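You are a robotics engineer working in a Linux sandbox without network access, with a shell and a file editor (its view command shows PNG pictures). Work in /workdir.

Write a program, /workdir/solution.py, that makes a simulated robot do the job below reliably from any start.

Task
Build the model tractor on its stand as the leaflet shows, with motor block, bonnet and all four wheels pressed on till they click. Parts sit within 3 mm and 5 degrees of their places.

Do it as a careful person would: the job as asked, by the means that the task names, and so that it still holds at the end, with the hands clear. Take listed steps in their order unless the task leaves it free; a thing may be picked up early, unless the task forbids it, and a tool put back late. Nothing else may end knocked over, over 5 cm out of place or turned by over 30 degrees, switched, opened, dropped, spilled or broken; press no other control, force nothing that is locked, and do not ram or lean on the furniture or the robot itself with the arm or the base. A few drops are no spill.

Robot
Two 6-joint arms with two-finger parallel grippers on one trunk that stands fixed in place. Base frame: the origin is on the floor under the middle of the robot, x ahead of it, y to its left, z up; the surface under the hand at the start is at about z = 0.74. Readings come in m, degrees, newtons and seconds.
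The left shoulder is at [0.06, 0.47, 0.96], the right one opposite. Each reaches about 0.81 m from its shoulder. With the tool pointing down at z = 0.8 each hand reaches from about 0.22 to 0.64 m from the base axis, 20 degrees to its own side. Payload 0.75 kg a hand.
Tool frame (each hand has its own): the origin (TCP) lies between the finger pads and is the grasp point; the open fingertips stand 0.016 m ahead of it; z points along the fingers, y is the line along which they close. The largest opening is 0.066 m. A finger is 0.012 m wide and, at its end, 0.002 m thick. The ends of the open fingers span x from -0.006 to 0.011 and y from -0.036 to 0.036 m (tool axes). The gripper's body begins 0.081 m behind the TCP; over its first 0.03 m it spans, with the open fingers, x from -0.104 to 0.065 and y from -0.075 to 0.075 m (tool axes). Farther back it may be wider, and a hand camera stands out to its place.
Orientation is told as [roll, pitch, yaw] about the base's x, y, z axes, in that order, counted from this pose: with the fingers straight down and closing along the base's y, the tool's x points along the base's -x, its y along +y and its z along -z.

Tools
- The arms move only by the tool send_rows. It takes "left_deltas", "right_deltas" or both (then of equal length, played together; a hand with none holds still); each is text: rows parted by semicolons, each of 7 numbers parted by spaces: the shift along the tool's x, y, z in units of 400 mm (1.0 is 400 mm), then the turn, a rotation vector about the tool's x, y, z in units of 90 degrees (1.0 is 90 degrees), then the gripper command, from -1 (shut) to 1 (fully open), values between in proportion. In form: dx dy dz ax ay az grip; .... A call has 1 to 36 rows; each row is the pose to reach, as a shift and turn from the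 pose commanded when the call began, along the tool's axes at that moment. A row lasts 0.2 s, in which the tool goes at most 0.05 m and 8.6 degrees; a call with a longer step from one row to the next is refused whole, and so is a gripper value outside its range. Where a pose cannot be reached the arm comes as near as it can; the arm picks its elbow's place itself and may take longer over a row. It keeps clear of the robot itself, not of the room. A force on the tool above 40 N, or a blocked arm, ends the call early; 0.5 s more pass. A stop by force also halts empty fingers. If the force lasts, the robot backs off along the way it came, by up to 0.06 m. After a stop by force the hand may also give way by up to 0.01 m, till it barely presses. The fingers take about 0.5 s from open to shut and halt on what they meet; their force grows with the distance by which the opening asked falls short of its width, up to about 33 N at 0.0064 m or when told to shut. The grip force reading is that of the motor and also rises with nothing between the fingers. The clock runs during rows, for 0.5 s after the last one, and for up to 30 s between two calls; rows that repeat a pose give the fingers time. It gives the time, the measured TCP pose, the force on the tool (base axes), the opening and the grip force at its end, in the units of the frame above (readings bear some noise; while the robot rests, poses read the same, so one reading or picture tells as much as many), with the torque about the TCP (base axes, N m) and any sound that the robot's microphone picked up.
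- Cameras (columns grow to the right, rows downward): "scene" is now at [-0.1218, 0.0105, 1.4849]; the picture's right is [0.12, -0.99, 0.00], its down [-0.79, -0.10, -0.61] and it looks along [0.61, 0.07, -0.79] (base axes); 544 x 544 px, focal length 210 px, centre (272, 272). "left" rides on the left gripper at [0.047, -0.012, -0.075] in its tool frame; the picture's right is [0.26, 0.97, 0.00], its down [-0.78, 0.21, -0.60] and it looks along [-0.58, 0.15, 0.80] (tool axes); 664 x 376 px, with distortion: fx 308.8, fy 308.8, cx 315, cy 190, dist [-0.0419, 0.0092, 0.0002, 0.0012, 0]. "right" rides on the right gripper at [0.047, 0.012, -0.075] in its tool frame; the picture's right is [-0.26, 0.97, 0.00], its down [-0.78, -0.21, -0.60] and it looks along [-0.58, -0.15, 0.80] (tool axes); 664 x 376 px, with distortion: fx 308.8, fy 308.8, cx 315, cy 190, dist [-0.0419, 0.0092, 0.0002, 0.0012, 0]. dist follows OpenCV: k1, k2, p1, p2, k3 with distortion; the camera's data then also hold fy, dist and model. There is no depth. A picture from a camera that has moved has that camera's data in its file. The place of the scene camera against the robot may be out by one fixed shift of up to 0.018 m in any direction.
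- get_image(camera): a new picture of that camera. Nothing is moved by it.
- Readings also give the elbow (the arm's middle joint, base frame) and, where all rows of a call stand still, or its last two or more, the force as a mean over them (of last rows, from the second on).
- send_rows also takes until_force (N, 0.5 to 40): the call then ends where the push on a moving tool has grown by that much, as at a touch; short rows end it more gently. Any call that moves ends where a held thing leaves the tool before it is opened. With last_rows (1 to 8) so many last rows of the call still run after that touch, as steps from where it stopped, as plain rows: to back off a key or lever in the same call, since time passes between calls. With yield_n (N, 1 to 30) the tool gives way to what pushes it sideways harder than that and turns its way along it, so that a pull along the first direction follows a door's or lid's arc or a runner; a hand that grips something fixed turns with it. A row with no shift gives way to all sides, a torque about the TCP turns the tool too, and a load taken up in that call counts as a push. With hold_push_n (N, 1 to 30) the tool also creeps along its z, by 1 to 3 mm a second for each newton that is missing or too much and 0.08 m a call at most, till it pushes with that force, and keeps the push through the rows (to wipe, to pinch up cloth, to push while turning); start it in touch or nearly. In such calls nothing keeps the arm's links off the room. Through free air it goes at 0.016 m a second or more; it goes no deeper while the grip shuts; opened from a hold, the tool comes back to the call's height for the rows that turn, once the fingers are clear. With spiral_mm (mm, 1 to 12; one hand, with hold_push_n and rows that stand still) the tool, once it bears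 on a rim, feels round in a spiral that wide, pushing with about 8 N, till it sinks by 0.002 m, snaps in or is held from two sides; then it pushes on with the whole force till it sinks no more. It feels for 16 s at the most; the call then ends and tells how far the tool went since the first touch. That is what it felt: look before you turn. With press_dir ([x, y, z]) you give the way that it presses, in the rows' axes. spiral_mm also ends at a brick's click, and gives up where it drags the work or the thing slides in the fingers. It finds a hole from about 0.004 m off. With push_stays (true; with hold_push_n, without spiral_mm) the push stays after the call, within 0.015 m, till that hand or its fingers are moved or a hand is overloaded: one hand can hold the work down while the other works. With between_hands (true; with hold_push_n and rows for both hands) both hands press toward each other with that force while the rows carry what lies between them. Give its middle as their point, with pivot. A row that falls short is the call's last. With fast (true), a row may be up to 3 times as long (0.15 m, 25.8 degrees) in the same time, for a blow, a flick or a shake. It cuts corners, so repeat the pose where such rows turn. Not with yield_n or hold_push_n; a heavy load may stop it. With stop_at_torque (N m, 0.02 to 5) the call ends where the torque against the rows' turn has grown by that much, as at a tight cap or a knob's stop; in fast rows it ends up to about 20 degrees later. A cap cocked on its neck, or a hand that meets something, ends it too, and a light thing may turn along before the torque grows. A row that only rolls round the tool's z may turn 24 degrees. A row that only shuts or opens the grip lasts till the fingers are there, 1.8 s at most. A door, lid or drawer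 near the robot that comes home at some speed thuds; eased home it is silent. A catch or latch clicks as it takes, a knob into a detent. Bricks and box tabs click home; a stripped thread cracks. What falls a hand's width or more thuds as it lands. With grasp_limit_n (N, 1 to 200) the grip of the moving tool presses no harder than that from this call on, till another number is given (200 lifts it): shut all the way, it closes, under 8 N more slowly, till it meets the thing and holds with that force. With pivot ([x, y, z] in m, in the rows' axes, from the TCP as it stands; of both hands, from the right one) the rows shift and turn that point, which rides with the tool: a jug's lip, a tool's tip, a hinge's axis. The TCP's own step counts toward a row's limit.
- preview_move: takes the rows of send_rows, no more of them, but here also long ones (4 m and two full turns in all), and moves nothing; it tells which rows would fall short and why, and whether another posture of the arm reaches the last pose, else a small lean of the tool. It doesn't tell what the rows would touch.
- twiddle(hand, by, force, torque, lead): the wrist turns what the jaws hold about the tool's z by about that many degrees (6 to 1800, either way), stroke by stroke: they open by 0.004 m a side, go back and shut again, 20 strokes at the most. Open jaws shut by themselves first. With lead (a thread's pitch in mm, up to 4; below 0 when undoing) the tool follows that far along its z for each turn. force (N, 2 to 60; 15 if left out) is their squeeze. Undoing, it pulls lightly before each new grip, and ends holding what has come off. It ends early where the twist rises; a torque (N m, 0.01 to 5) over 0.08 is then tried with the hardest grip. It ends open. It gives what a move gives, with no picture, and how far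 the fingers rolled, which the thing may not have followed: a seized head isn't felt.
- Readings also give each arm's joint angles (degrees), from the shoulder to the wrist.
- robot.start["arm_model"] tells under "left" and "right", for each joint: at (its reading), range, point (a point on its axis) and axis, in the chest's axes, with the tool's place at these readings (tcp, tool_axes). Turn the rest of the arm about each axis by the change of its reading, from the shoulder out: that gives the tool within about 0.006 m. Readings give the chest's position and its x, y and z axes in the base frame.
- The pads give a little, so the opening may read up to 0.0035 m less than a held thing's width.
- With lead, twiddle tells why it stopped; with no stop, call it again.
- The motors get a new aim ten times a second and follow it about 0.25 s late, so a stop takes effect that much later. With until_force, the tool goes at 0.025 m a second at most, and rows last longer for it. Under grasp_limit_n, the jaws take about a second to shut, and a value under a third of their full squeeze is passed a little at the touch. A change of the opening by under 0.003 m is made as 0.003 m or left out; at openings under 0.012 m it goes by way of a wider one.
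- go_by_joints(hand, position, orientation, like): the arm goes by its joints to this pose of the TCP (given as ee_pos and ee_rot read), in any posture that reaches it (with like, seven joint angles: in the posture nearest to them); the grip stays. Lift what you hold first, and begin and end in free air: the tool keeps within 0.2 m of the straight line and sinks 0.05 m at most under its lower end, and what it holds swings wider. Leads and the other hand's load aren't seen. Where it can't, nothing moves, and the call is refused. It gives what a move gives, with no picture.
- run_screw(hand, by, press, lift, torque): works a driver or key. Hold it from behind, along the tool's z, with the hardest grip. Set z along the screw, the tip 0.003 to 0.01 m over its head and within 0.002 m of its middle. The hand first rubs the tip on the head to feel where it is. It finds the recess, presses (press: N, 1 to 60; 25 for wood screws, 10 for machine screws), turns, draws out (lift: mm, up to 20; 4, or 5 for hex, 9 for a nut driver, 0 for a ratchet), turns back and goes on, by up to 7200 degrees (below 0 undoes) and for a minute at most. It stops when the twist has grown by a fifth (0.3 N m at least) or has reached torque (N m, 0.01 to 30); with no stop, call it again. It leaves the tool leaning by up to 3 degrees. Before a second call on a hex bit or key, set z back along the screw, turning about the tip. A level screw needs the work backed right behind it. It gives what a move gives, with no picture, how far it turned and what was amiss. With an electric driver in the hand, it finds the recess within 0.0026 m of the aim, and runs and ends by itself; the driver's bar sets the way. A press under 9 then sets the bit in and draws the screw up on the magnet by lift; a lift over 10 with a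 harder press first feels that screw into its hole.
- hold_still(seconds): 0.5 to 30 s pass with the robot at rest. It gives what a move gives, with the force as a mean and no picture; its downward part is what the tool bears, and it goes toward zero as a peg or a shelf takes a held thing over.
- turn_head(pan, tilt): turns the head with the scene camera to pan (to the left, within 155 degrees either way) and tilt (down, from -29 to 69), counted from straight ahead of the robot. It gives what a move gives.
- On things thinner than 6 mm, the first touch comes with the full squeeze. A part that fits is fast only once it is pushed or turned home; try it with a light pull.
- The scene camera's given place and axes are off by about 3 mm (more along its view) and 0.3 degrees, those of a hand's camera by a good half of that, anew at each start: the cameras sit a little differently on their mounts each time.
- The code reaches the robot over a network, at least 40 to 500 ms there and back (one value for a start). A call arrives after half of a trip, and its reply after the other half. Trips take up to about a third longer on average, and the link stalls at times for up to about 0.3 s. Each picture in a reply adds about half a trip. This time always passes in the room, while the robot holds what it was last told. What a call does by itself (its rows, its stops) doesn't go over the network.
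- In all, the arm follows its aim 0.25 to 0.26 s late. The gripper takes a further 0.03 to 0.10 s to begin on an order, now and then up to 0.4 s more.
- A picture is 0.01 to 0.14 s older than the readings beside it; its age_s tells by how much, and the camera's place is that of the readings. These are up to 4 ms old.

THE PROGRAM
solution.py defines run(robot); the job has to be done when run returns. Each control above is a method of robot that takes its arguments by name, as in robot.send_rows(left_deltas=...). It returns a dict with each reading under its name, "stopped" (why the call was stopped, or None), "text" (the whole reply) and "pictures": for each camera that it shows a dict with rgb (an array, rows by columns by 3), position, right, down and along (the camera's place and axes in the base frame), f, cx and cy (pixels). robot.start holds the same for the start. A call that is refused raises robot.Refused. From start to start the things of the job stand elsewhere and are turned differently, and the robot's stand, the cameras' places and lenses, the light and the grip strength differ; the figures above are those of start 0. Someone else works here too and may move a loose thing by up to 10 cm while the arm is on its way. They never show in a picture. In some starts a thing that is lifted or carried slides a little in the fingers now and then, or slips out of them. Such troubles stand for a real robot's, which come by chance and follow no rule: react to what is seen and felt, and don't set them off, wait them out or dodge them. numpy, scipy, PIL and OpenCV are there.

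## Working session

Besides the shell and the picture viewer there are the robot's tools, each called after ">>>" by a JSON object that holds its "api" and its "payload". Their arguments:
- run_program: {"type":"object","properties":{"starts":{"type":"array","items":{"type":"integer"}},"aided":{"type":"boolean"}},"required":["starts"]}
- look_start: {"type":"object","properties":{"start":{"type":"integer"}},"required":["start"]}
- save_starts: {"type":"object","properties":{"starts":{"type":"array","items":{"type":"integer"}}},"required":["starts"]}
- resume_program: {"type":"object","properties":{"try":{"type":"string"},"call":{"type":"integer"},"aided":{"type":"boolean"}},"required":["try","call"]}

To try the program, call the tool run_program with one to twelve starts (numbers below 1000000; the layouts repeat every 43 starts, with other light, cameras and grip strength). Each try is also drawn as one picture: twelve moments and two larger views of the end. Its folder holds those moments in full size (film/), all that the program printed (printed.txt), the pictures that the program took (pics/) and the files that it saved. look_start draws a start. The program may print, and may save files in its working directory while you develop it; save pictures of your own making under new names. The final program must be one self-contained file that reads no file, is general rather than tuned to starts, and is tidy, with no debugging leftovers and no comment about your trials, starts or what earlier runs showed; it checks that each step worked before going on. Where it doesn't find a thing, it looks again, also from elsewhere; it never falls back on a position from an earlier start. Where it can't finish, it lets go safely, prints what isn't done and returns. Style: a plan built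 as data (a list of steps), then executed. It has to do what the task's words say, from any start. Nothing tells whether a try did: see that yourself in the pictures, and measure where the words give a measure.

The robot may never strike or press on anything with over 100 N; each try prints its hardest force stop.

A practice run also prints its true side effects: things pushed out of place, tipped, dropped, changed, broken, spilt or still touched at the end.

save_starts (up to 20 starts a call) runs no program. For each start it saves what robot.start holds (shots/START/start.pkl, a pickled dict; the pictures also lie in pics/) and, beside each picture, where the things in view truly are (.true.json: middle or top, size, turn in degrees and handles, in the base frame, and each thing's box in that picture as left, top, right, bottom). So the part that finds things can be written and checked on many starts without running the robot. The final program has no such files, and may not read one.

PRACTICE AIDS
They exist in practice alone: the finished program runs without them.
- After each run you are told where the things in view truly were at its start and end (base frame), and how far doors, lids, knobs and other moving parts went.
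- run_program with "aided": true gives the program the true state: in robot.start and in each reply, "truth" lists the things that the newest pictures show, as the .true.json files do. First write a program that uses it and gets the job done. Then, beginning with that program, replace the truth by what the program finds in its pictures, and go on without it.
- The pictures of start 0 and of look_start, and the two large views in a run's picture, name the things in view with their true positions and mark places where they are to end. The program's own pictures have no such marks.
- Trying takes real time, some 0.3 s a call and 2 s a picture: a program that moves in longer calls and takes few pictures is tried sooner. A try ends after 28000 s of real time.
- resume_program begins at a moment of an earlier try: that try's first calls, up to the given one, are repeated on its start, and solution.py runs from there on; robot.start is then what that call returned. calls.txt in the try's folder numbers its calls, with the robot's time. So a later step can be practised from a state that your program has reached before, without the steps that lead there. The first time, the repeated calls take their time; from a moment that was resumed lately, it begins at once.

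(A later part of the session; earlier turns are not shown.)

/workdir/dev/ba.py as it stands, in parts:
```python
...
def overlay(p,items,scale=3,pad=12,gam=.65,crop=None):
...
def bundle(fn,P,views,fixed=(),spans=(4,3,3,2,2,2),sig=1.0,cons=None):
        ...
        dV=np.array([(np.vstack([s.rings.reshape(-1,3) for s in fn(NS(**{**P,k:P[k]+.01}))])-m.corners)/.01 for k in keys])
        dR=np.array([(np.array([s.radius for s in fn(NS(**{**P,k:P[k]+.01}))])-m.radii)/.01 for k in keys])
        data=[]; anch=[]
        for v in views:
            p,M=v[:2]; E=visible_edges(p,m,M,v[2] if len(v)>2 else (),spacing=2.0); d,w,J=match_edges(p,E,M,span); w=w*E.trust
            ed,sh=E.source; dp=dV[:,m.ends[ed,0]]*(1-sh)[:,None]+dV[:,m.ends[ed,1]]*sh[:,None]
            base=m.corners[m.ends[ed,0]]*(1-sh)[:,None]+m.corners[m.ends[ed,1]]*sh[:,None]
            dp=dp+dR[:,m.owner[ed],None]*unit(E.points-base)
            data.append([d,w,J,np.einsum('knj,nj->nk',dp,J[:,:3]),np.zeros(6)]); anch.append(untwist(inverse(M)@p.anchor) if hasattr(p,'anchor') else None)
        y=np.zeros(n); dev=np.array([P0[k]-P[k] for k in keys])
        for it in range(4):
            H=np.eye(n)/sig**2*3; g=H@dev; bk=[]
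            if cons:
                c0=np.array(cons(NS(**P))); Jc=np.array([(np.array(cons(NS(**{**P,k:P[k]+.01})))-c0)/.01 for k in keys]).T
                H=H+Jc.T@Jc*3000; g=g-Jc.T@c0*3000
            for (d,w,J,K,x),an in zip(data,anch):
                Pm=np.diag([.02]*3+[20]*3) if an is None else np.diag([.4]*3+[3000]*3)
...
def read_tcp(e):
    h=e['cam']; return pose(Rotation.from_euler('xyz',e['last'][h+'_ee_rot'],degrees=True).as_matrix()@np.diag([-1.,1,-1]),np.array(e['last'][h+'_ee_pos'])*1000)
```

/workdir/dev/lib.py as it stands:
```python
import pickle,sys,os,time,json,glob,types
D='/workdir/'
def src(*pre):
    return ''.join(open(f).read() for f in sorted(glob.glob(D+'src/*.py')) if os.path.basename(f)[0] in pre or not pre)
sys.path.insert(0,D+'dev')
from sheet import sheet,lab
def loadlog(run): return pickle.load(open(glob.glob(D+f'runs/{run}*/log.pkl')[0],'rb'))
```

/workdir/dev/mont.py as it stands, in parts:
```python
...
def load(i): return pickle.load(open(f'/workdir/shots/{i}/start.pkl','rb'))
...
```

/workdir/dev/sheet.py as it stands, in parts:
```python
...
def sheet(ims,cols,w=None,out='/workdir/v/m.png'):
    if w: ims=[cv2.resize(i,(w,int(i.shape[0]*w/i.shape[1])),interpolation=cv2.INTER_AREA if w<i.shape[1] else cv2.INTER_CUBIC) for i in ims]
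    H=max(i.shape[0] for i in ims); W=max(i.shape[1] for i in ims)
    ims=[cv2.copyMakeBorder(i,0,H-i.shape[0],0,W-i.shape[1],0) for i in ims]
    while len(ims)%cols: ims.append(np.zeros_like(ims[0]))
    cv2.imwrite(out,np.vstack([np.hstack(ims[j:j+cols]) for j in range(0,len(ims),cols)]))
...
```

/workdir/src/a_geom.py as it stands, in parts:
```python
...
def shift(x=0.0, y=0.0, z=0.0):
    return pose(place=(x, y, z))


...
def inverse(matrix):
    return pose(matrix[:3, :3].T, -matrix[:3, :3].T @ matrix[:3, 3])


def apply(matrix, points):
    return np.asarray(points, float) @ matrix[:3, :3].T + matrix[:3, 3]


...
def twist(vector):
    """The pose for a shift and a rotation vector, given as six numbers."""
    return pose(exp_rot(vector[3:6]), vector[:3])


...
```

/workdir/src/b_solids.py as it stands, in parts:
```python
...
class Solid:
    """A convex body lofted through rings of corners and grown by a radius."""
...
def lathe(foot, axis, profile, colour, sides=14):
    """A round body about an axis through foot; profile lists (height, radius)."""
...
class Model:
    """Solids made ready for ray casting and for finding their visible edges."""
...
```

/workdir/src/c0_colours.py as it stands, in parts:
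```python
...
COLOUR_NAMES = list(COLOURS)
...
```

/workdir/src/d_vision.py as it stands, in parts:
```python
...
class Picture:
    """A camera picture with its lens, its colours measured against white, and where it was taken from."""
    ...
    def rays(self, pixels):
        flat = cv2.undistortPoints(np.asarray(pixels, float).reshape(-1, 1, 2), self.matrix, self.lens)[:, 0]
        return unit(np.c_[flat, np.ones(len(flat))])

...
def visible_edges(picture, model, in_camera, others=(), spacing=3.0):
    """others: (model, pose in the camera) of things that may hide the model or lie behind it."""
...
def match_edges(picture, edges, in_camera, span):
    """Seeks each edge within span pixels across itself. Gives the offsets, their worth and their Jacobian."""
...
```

View /workdir/v/m.png

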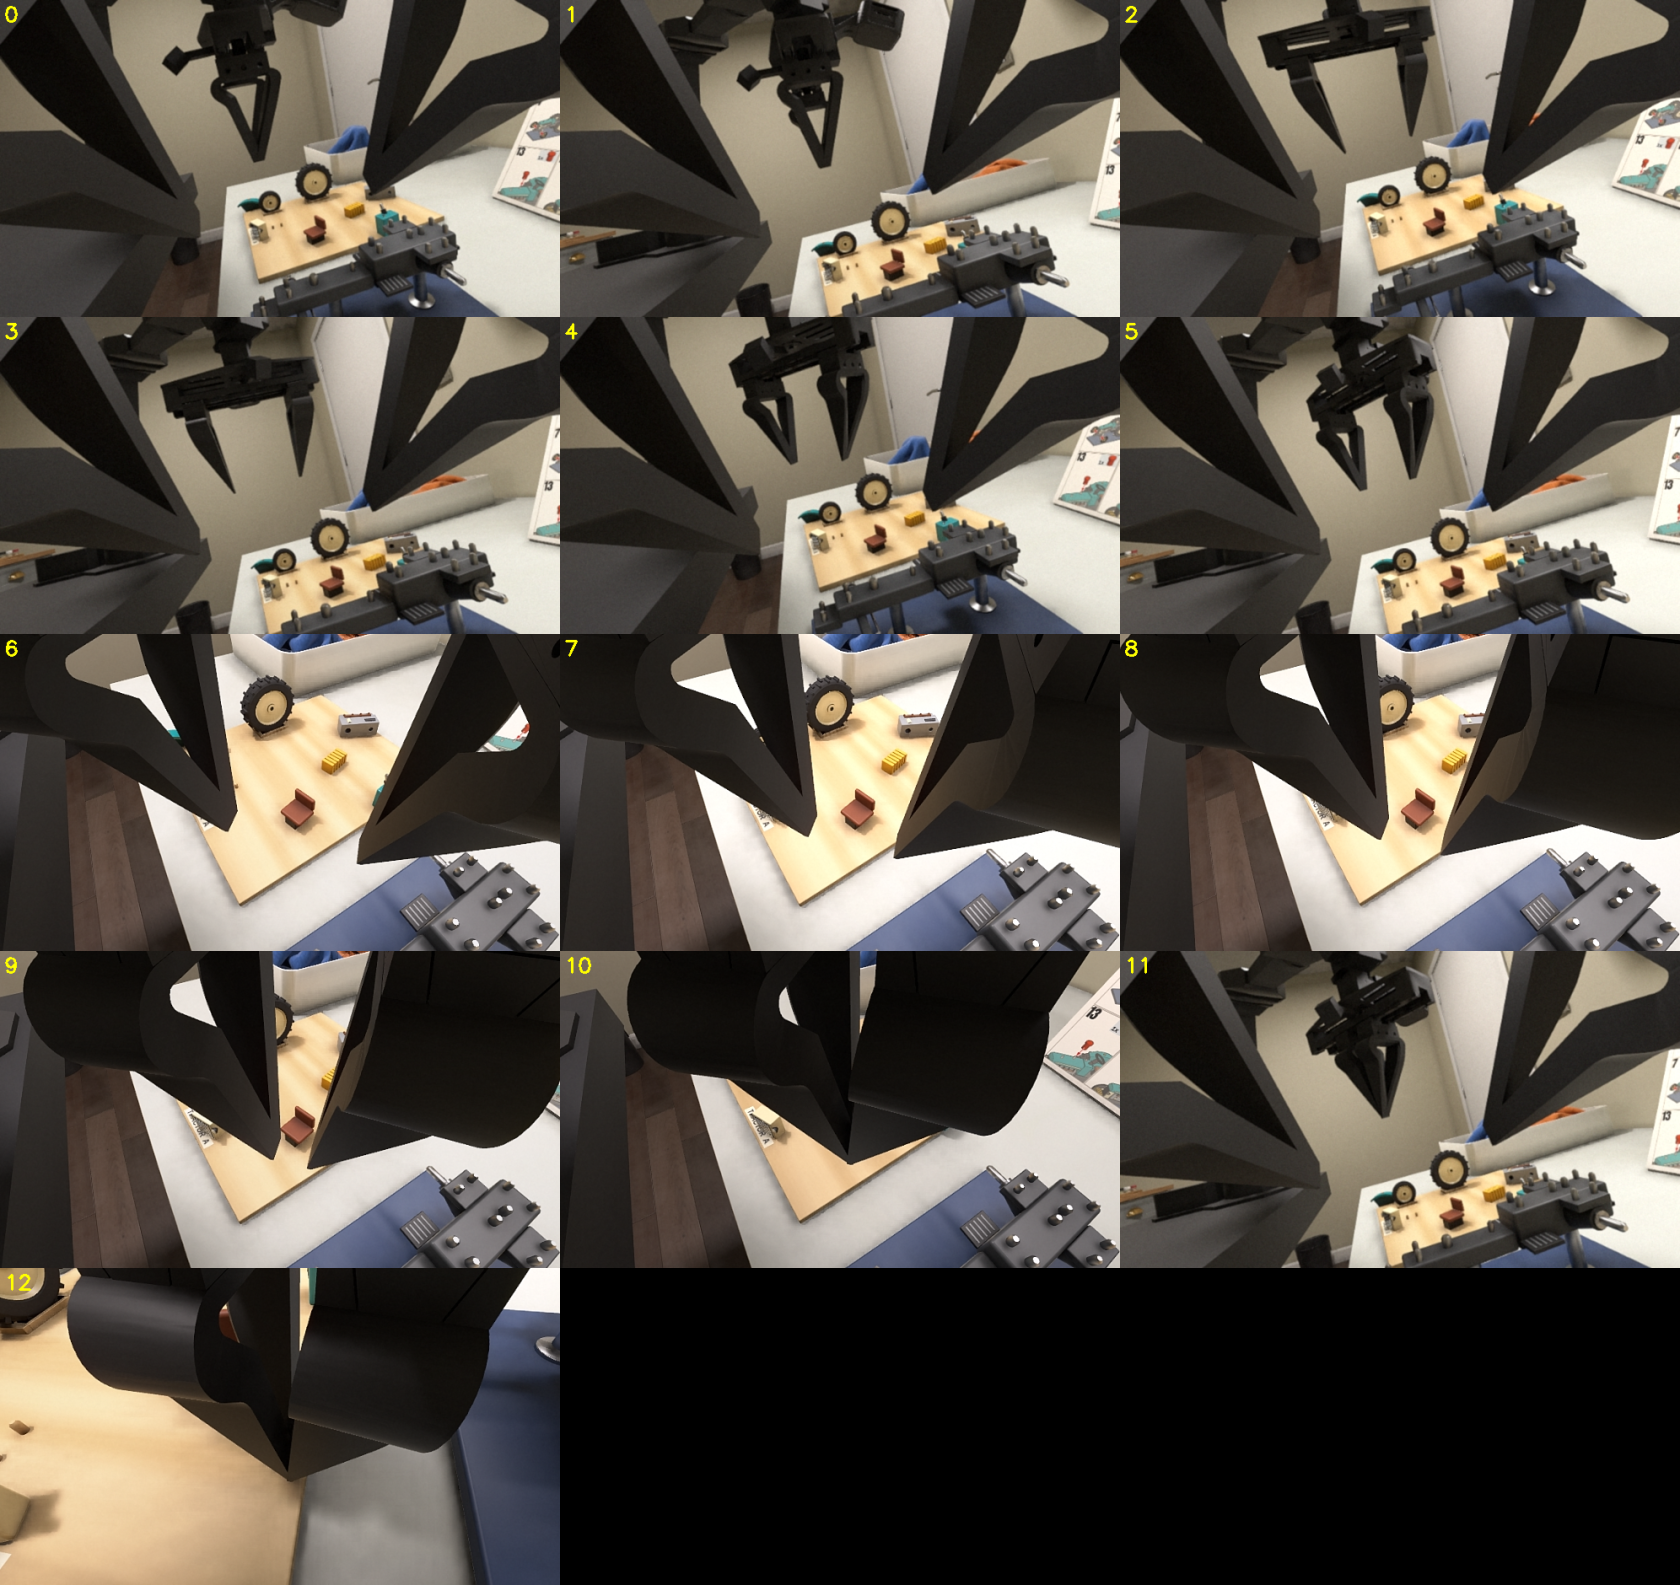

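```bash
cd /workdir; cat > dev/g1.py <<'E'
exec(open('/workdir/dev/ba.py').read())
L=loadlog('008_start25')
def g(i,box=None,s=1):
    im=L[i]['pic']['rgb'].astype(np.float32); im=(255*(im/255)**.5).astype(np.uint8)[:,:,::-1]
    if box: im=im[::-1,::-1][box[1]:box[3],box[0]:box[2]]
    return cv2.resize(im,None,fx=s,fy=s,interpolation=cv2.INTER_CUBIC)
a=np.hstack([g(0,(180,0,400,200),3),g(2,(160,0,380,200),3)])
b=np.hstack([g(6)[:,:660],g(9)[:,:660]])
cv2.imwrite('v/m.png',np.vstack([a,b]))
for h,i in(('left',6),('right',0)):
    e=L[i]; p=Picture(e['pic']); print(np.round(inverse(read_tcp(e))@p.read_pose,4))
st=pickle.load(open('shots/25/start.pkl','rb')); print(st['arm_model']['left']); print({k:v for k,v in st.items() if k not in('pictures','arm_model','text')})
E
python3 dev/g1.py
```

```text
[[ 2.55400e-01 -7.76500e-01 -5.76100e-01  4.77297e+01]
 [ 9.66800e-01  2.04500e-01  1.53000e-01 -1.22242e+01]
 [-1.00000e-03 -5.96000e-01  8.02900e-01 -7.59788e+01]
 [ 0.00000e+00  0.00000e+00  0.00000e+00  1.00000e+00]]
[[-2.57400e-01 -7.74900e-01 -5.77300e-01  4.71465e+01]
 [ 9.66300e-01 -2.06200e-01 -1.54000e-01  1.23802e+01]
 [ 3.00000e-04 -5.97500e-01  8.01900e-01 -7.46305e+01]
 [ 0.00000e+00  0.00000e+00  0.00000e+00  1.00000e+00]]
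{'at': [51.27, 13.0, 0.01, 73.2, 0.04, 94.78, 51.0], 'range': [[-175.0, 175.0], [-104.0, 70.0], [0.0, 0.0], [2.0, 178.0], [-175.0, 175.0], [-105.0, 126.0], [-175.0, 175.0]], 'point': [[0.06, 0.47, -0.048], [0.06, 0.47, 0.0], [0.06, 0.47, 0.0], [0.1385, 0.3721, 0.2789], [0.2634, 0.2164, 0.2922], [0.3258, 0.1386, 0.2988], [0.3247, 0.1399, 0.1941]], 'axis': [[0.0, 0.0, -1.0], [0.78, 0.6257, 0.0], [0.0, 0.0, 0.0], [0.78, 0.6257, 0.0], [-0.6243, 0.7783, -0.0663], [0.7801, 0.6257, -0.0007], [0.0112, -0.0129, 0.9999]], 'slides': [False, False, False, False, False, False, False], 'tcp': [0.3237, 0.1412, 0.0991], 'tool_axes': [[-0.9999, 0.0038, 0.0105], [0.0039, 0.9999, 0.0128], [-0.0104, 0.0129, -0.9999]]}
{'stopped': None, 'time_s': 0.0, 'left_ee_pos': [0.3235, 0.1412, 1.059], 'left_ee_rot': [0.7, 0.6, -0.2], 'left_ft_force': [-0.7, 0.8, 0.6], 'left_wrist_torque': [0.02, -0.01, 0.01], 'left_finger_gap': 0.066, 'left_finger_force': 0.1, 'left_joint angles': [51.3, 13.0, 0.0, 73.2, 0.0, 94.8, 51.0], 'left_elbow': [0.1388, 0.3721, 1.2389], 'right_ee_pos': [0.3296, -0.1247, 1.0065], 'right_ee_rot': [-0.7, 0.6, 0.3], 'right_ft_force': [0.4, 0.6, 0.7], 'right_wrist_torque': [-0.03, 0.02, 0.02], 'right_finger_gap': 0.066, 'right_finger_force': 0.1, 'right_joint angles': [52.0, 16.5, 0.0, 78.2, 0.1, 86.2, 51.7], 'right_elbow': [0.1479, -0.358, 1.2309], 'chest position': [0.0001, 0.0001, 0.9598], 'chest axes': [[1.0, 0.0, 0.0], [0.0, 1.0, 0.0], [0.0, 0.0, 1.0]]}
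```

View /workdir/v/m.png

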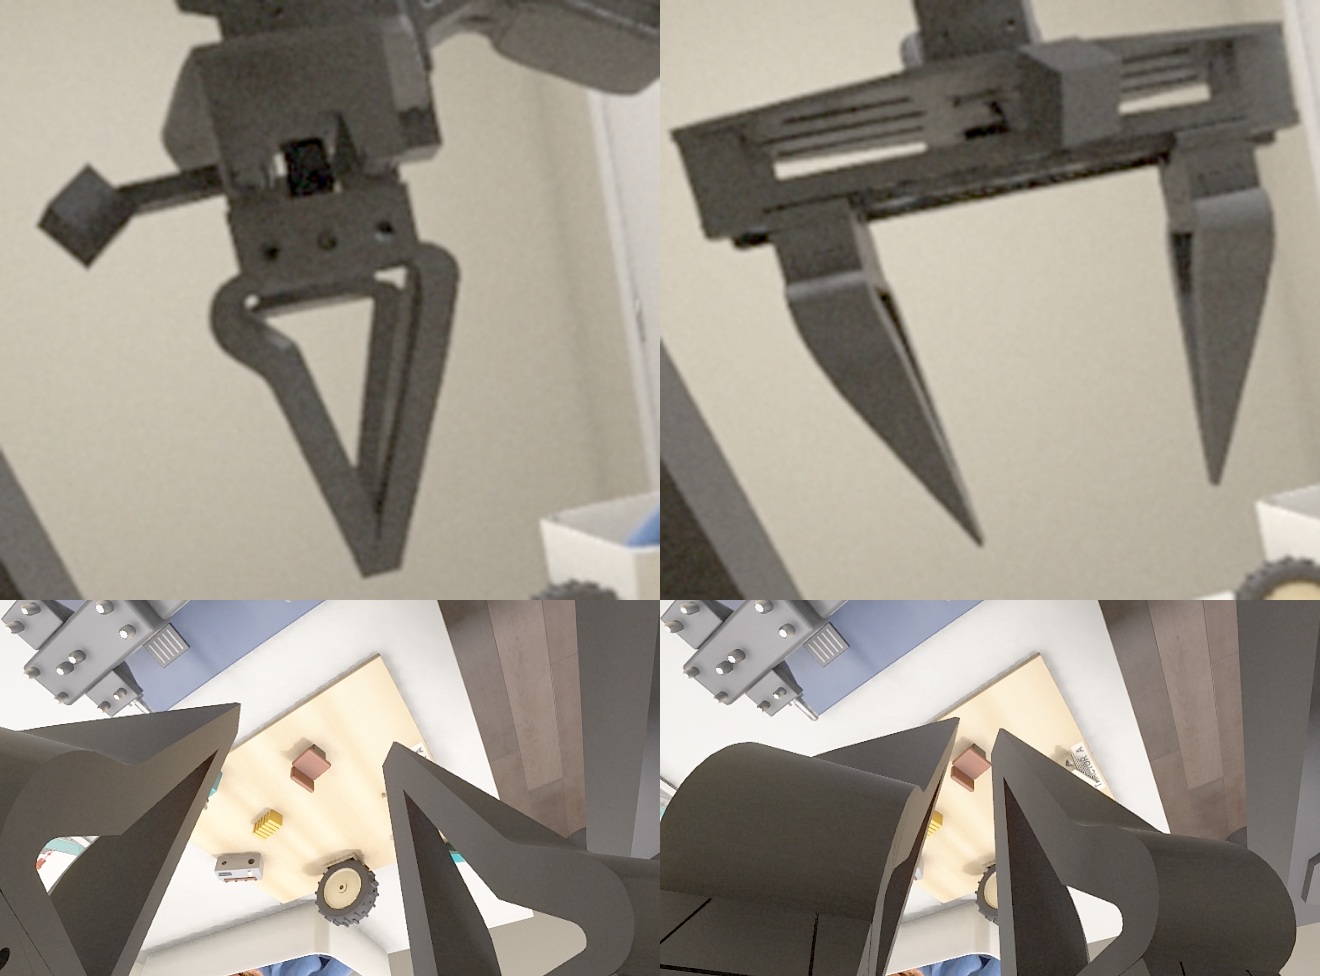

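```bash
cd /workdir; cat > dev/g2.py <<'E'
exec(open('/workdir/dev/ba.py').read())
np.set_printoptions(precision=1,suppress=True,linewidth=170)
L=loadlog('008_start25')
e=L[6]; p=Picture(e['pic']); C=inverse(read_tcp(e))@p.read_pose
def bp(px,y):
    r=p.rays(px)@C[:3,:3].T; return C[:3,3]+r*((y-C[1,3])/r[:,1])[:,None]
print(bp([(397,142),(383,163),(412,376),(450,185),(505,225),(560,240),(610,270),(632,310),(630,360)],25.05))
print(bp([(239,103),(240,131),(95,376)],-25.05))
def m_finger(p):
    def ring(z,x0,x1,t0,t1): return [(x0,0,z),(x1,0,z),(x1,t1,z),(x0,t0,z)]
    return [Solid(np.array([ring(p.z0,p.a0,p.b0,p.t0,p.t0),ring(p.z1,p.a1,p.b1,p.t1,p.t1),ring(p.z2,p.a2,p.b2,p.t2,p.t2)],float),'black'),
            lathe((p.kx,0,p.kz),Y,[(0,p.kr),(p.kt,p.kr)],'black',16),box(-20,p.bx,0,p.kt,-75,-50,'black')]
P=dict(z0=16,a0=-4,b0=4,t0=1,z1=-22,a1=-12,b1=18,t1=17,z2=-50,a2=-18,b2=24,t2=21,kx=20,kz=-42,kr=11,kt=21,bx=20)
from scipy.optimize import least_squares
from scipy.ndimage import distance_transform_edt as edt,map_coordinates
V=[]
for i in (6,7,8,9,10,12):
    e=L[i]; p=Picture(e['pic']); V.append([p,inverse(read_tcp(e))@p.read_pose,e['last']['left_finger_gap']*1000,0])
k=1
for s in (6,25,34,3,9,14,17,22):
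    st=pickle.load(open(f'shots/{s}/start.pkl','rb'))
    for h in('left','right'):
        p=Picture(st['pictures'][h]); V.append([p,inverse(read_tcp(dict(cam=h,last=st)))@p.read_pose,66,k]); k+=1
def both(P,gap):
    s=m_finger(NS(**P)); A=shift(y=gap/2); return [a.at(A) for a in s]+[a.at(np.diag([1,-1,1,1.])@A) for a in s]
keys=[k for k in P if k not in('z1','z2','bx')]
D6=np.zeros((k,6))
for span in (20,14,8,5,3,3):
    rows=[];n=len(keys)
    for p,C,gap,k in V:
        m=Model(both(P,gap)); M=inverse(C@twist(D6[k])); p.white=np.percentile(p.rgb.reshape(-1,3),90,axis=0).astype(np.float32)
        E=visible_edges(p,m,M); E.inner[:]=COLOUR_NAMES.index('black')
        d,w,J=match_edges(p,E,M,span); w=w*(E.outer<0)
        dV=np.array([(np.vstack([s.rings.reshape(-1,3) for s in both({**P,q:P[q]+.01},gap)])-m.corners)/.01 for q in keys])
        ed,sh=E.source; dp=dV[:,m.ends[ed,0]]*(1-sh)[:,None]+dV[:,m.ends[ed,1]]*sh[:,None]
        A=np.zeros((len(d),n+D6.size)); A[:,:n]=np.einsum('knj,nj->nk',dp,J[:,:3])
        R=inverse(M)[:3,:3]; g=J[:,:3]@R; A[:,n+6*k:n+6*k+6]=-np.c_[g,np.cross(apply(M,E.points),g)]
        rows.append((A,d,w))
    A,d,w=[np.concatenate(a) for a in zip(*rows)]; x=np.zeros(A.shape[1])
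    pr=np.r_[[.1]*n,np.tile([1/1.5**2]*3+[1/.003**2]*3,len(D6))]*3; x0=np.r_[np.zeros(n),D6.ravel()]
    for it in range(6):
        ww=w/(1+((d-A@x)/max(1,span/2/(1+it)))**2)**2; x=np.linalg.solve((A.T*ww)@A+np.diag(pr),(A.T*ww)@d-pr*x0)
    for q,v in zip(keys,x): P[q]+=v
    D6+=x[n:].reshape(-1,6)
print({k:round(float(v),1) for k,v in P.items()}); print(D6*[1,1,1,57,57,57])
sheet([overlay(V[i][0],[(Model(both(P,V[i][2])),inverse(V[i][1]@twist(D6[V[i][3]])))],1,pad=600,gam=.5) for i in(0,2,4,6,7,11)],2)
E
python3 dev/g2.py
```

```text
[[  9.6  25.   12.2]
 [ -0.6  25.   15.5]
 [-13.9  25.  -48.2]
 [ 18.5  25.  -23.3]
 [ 23.5  25.  -40.9]
 [ 28.6  25.  -49. ]
 [ 30.6  25.  -55.3]
 [ 29.5  25.  -59.4]
 [ 26.1  25.  -62.7]]
[[ 10.6 -25.1  10.2]
 [ -3.6 -25.1  20.2]
 [ 10.8 -25.1 -63.2]]
{'z0': 15.1, 'a0': -1.0, 'b0': 9.0, 't0': 0.4, 'z1': -22.0, 'a1': -8.6, 'b1': 17.6, 't1': 12.2, 'z2': -50.0, 'a2': -14.5, 'b2': 23.9, 't2': 21.0, 'kx': 21.3, 'kz': -42.4, 'kr': 9.5, 'kt': 21.2, 'bx': 20.0}
[[-0.2 -0.2  0.5  0.   0.2  0.2]
 [ 0.2  1.   1.1 -0.  -0.1 -0.1]
 [-1.5 -1.2 -2.2  0.   0.  -0.2]
 [ 1.5 -0.3  1.3  0.  -0.   0. ]
 [-3.2  1.1 -1.1  0.  -0.1  0.1]
 [ 1.   0.9 -1.9 -0.  -0.1  0.1]
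 [-1.9  0.6 -0.2 -0.   0.  -0. ]
 [ 1.4 -1.1  0.6  0.  -0.  -0. ]
 [-0.7  1.4  2.3 -0.   0.1  0.1]
 [ 0.5  0.6  0.5 -0.  -0.   0.1]
 [-0.3  0.7 -0.2  0.   0.  -0. ]
 [ 0.6  1.1  1.7 -0.   0.  -0.1]
 [-1.  -0.9 -1.3 -0.   0.1 -0. ]
 [-0.1 -1.3  1.6  0.  -0.1 -0. ]
 [-0.   0.2  0.6 -0.   0.1 -0. ]
 [ 2.1 -0.6  0.   0.   0.1 -0.1]
 [-0.6  1.6 -0.2 -0.   0.   0. ]]
```

View /workdir/v/m.png

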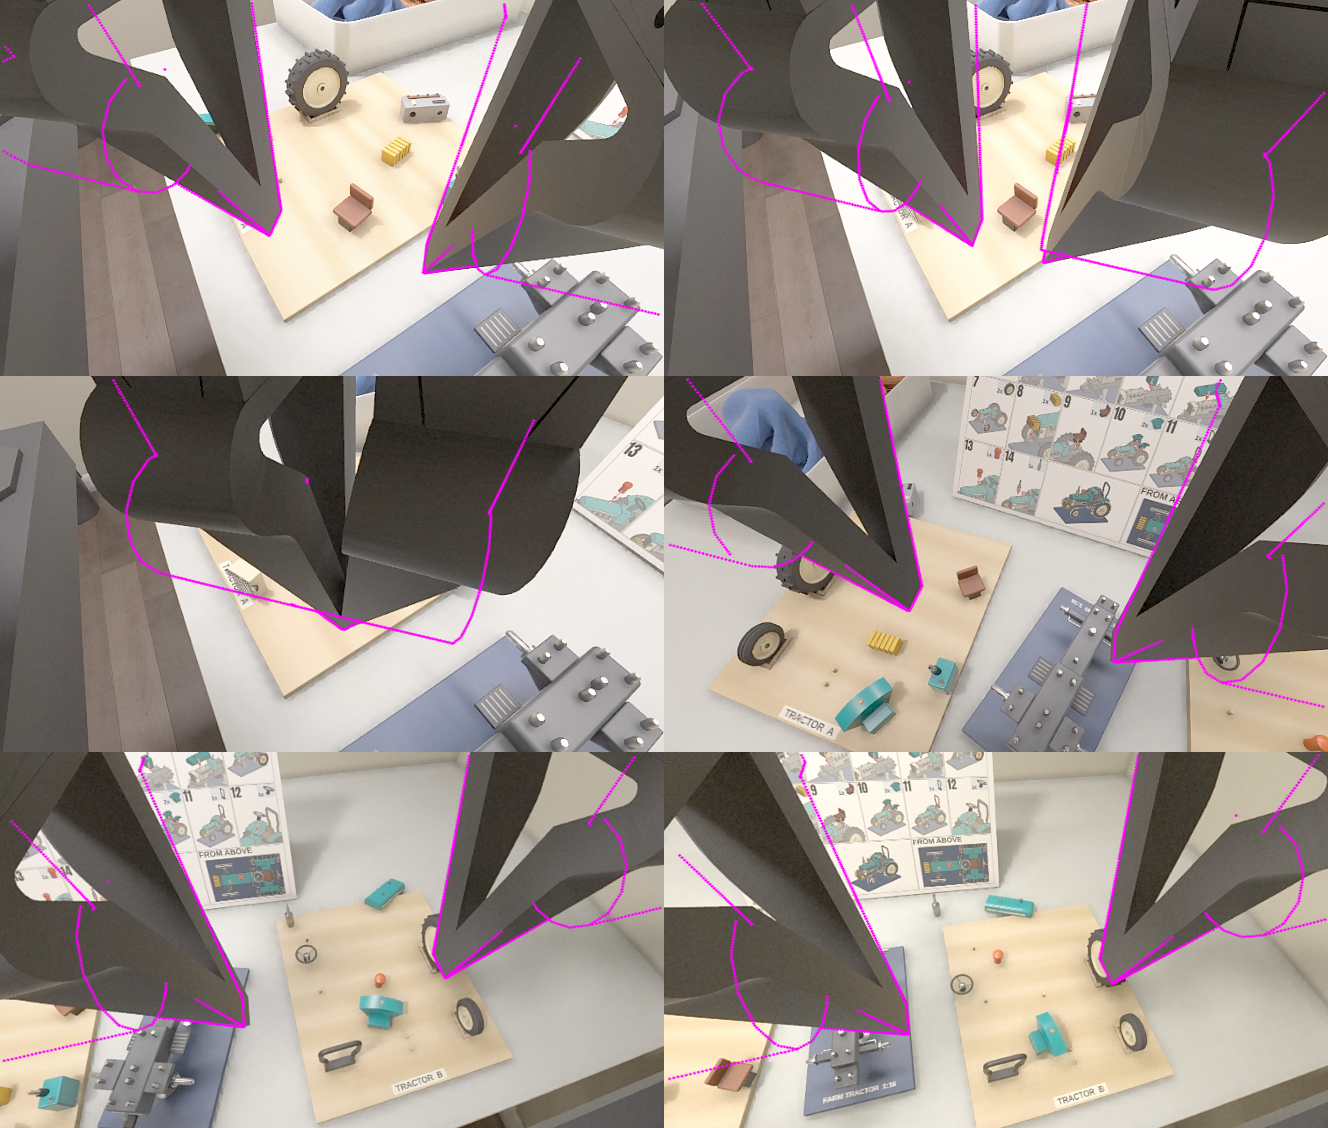

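```bash
cd /workdir; python3 - <<'E'
s=open('dev/g2.py').read()
a=s.index('def m_finger'); b=s.index('from scipy.optimize')
s=s[:a]+'''def m_finger(p):
    def ring(z,x0,x1,t,i0,i1): return [(x0,i0,z),(x1,i1,z),(x1,t,z),(x0,t,z)]
    return [Solid(np.array([ring(p.z0,p.a0,p.b0,p.t0,p.i0,p.i0),ring(-30,p.a1,p.b1,p.t1,p.i1,p.j1)],float),'black'),
            Solid(np.array([ring(-30,p.a1,p.b1,p.t1,p.i1,p.j1),ring(-70,p.a2,p.b2,p.t2,p.i2,p.j2)],float),'black'),
            lathe((p.kx,p.k0,p.kz),Y,[(0,p.kr),(p.kt-p.k0,p.kr)],'black',16)]
P=dict(z0=15.5,a0=-1,b0=9,t0=1,i0=0,a1=-10,b1=20,t1=15,i1=1,j1=1,a2=-18,b2=29,t2=21,i2=2,j2=2,kx=21,kz=-55,kr=9.5,kt=21,k0=0)
'''+s[b:]
s=s.replace("for span in (20,14,8,5,3,3)","for span in (30,30,20,14,8,5,3,3)").replace("; print(D6*[1,1,1,57,57,57])","; print(D6.std(0)*[1,1,1,57,57,57],D6.mean(0))")
s=s.replace("print(bp(","(bp(")
open('dev/g2.py','w').write(s)
E
python3 dev/g2.py
```

```text
{'z0': 16.1, 'a0': -1.8, 'b0': 8.2, 't0': 1.6, 'i0': -0.1, 'a1': -17.9, 'b1': 17.6, 't1': 21.0, 'i1': 4.3, 'j1': 4.0, 'a2': -32.3, 'b2': 25.8, 't2': 35.2, 'i2': 8.3, 'j2': 7.9, 'kx': 15.0, 'kz': -52.1, 'kr': 12.8, 'kt': 25.4, 'k0': -1.1}
[1.1 0.9 2.  0.1 0.1 0.1] [-0.2  0.4 -0.5 -0.   0.  -0. ]
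```

View /workdir/v/m.png

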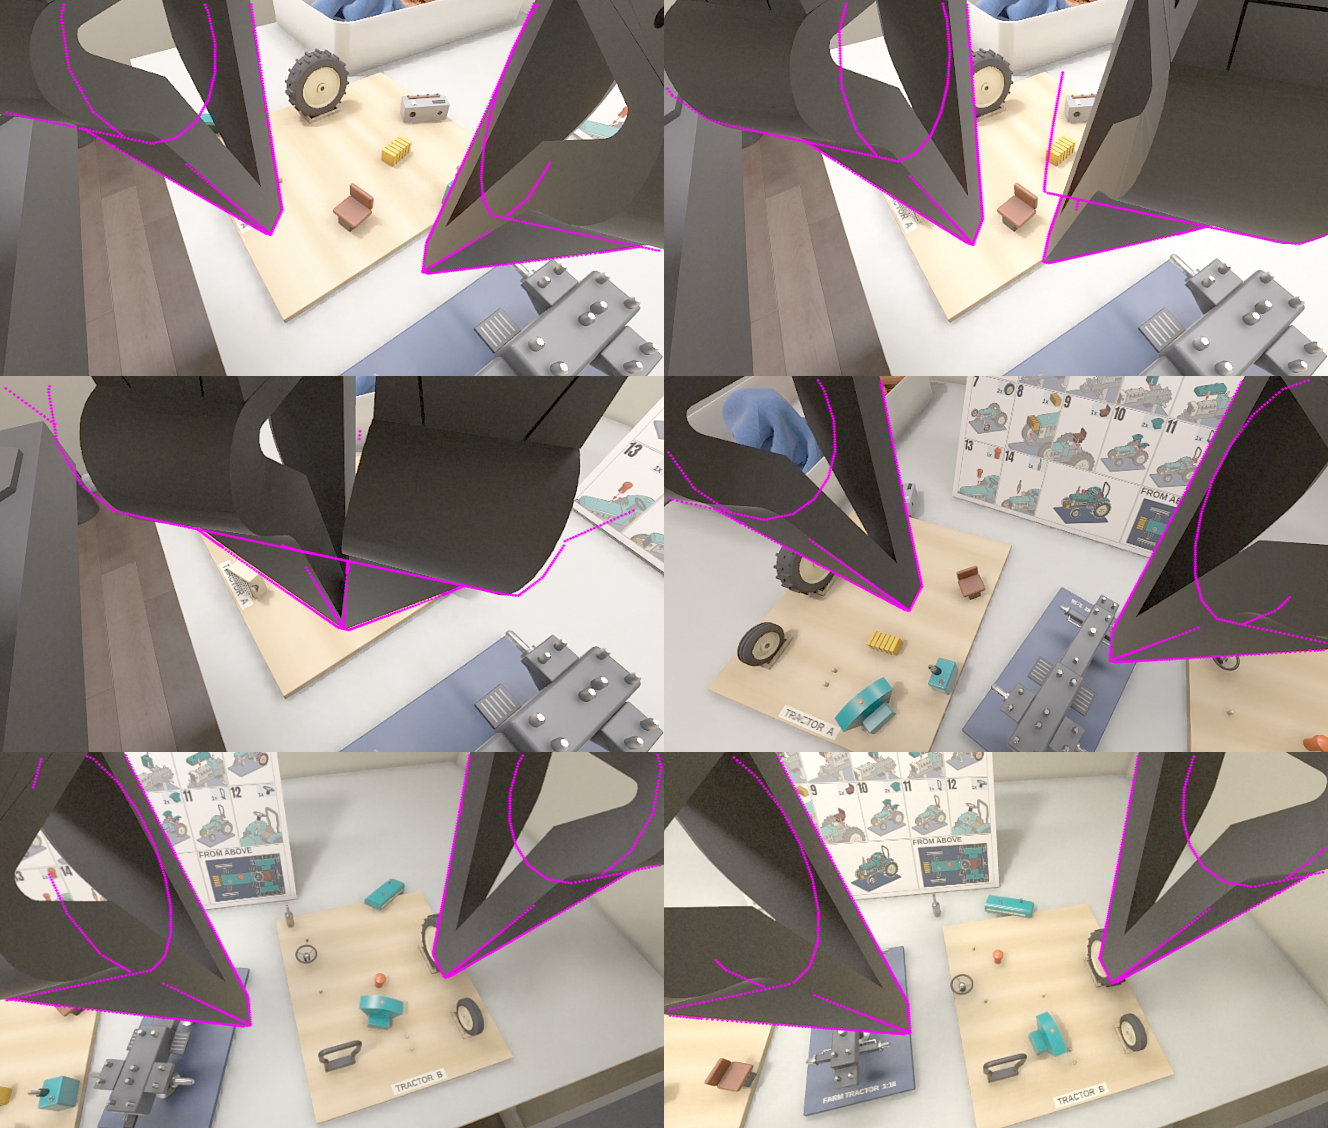

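```bash
cd /workdir; sed -i 's/^P=dict(z0=15.5.*/P={"z0": 16.1, "a0": -1.8, "b0": 8.2, "t0": 1.6, "i0": -0.1, "a1": -17.9, "b1": 17.6, "t1": 21.0, "i1": 4.3, "j1": 4.0, "a2": -32.3, "b2": 25.8, "t2": 30.2, "i2": 8.3, "j2": 7.9, "kx": 17.0, "kz": -54.1, "kr": 12, "kt": 25.4, "k0": 6}/; s/for span in (30,30,20,14,8,5,3,3)/for span in (14,14,8,5,3,3)/; s/for i in(0,2,4,6,7,11)\],2)/for i in(2,3)],2)/' dev/g2.py; python3 dev/g2.py
```

```text
{'z0': 16.6, 'a0': -2.0, 'b0': 8.0, 't0': 1.7, 'i0': 0.1, 'a1': -18.5, 'b1': 17.6, 't1': 21.3, 'i1': 4.6, 'j1': 4.5, 'a2': -33.1, 'b2': 26.1, 't2': 34.5, 'i2': 8.6, 'j2': 7.9, 'kx': 15.2, 'kz': -53.2, 'kr': 13.3, 'kt': 24.9, 'k0': 6.0}
[1.1 0.9 2.  0.1 0.1 0.1] [-0.2  0.3 -0.4 -0.   0.  -0. ]
```

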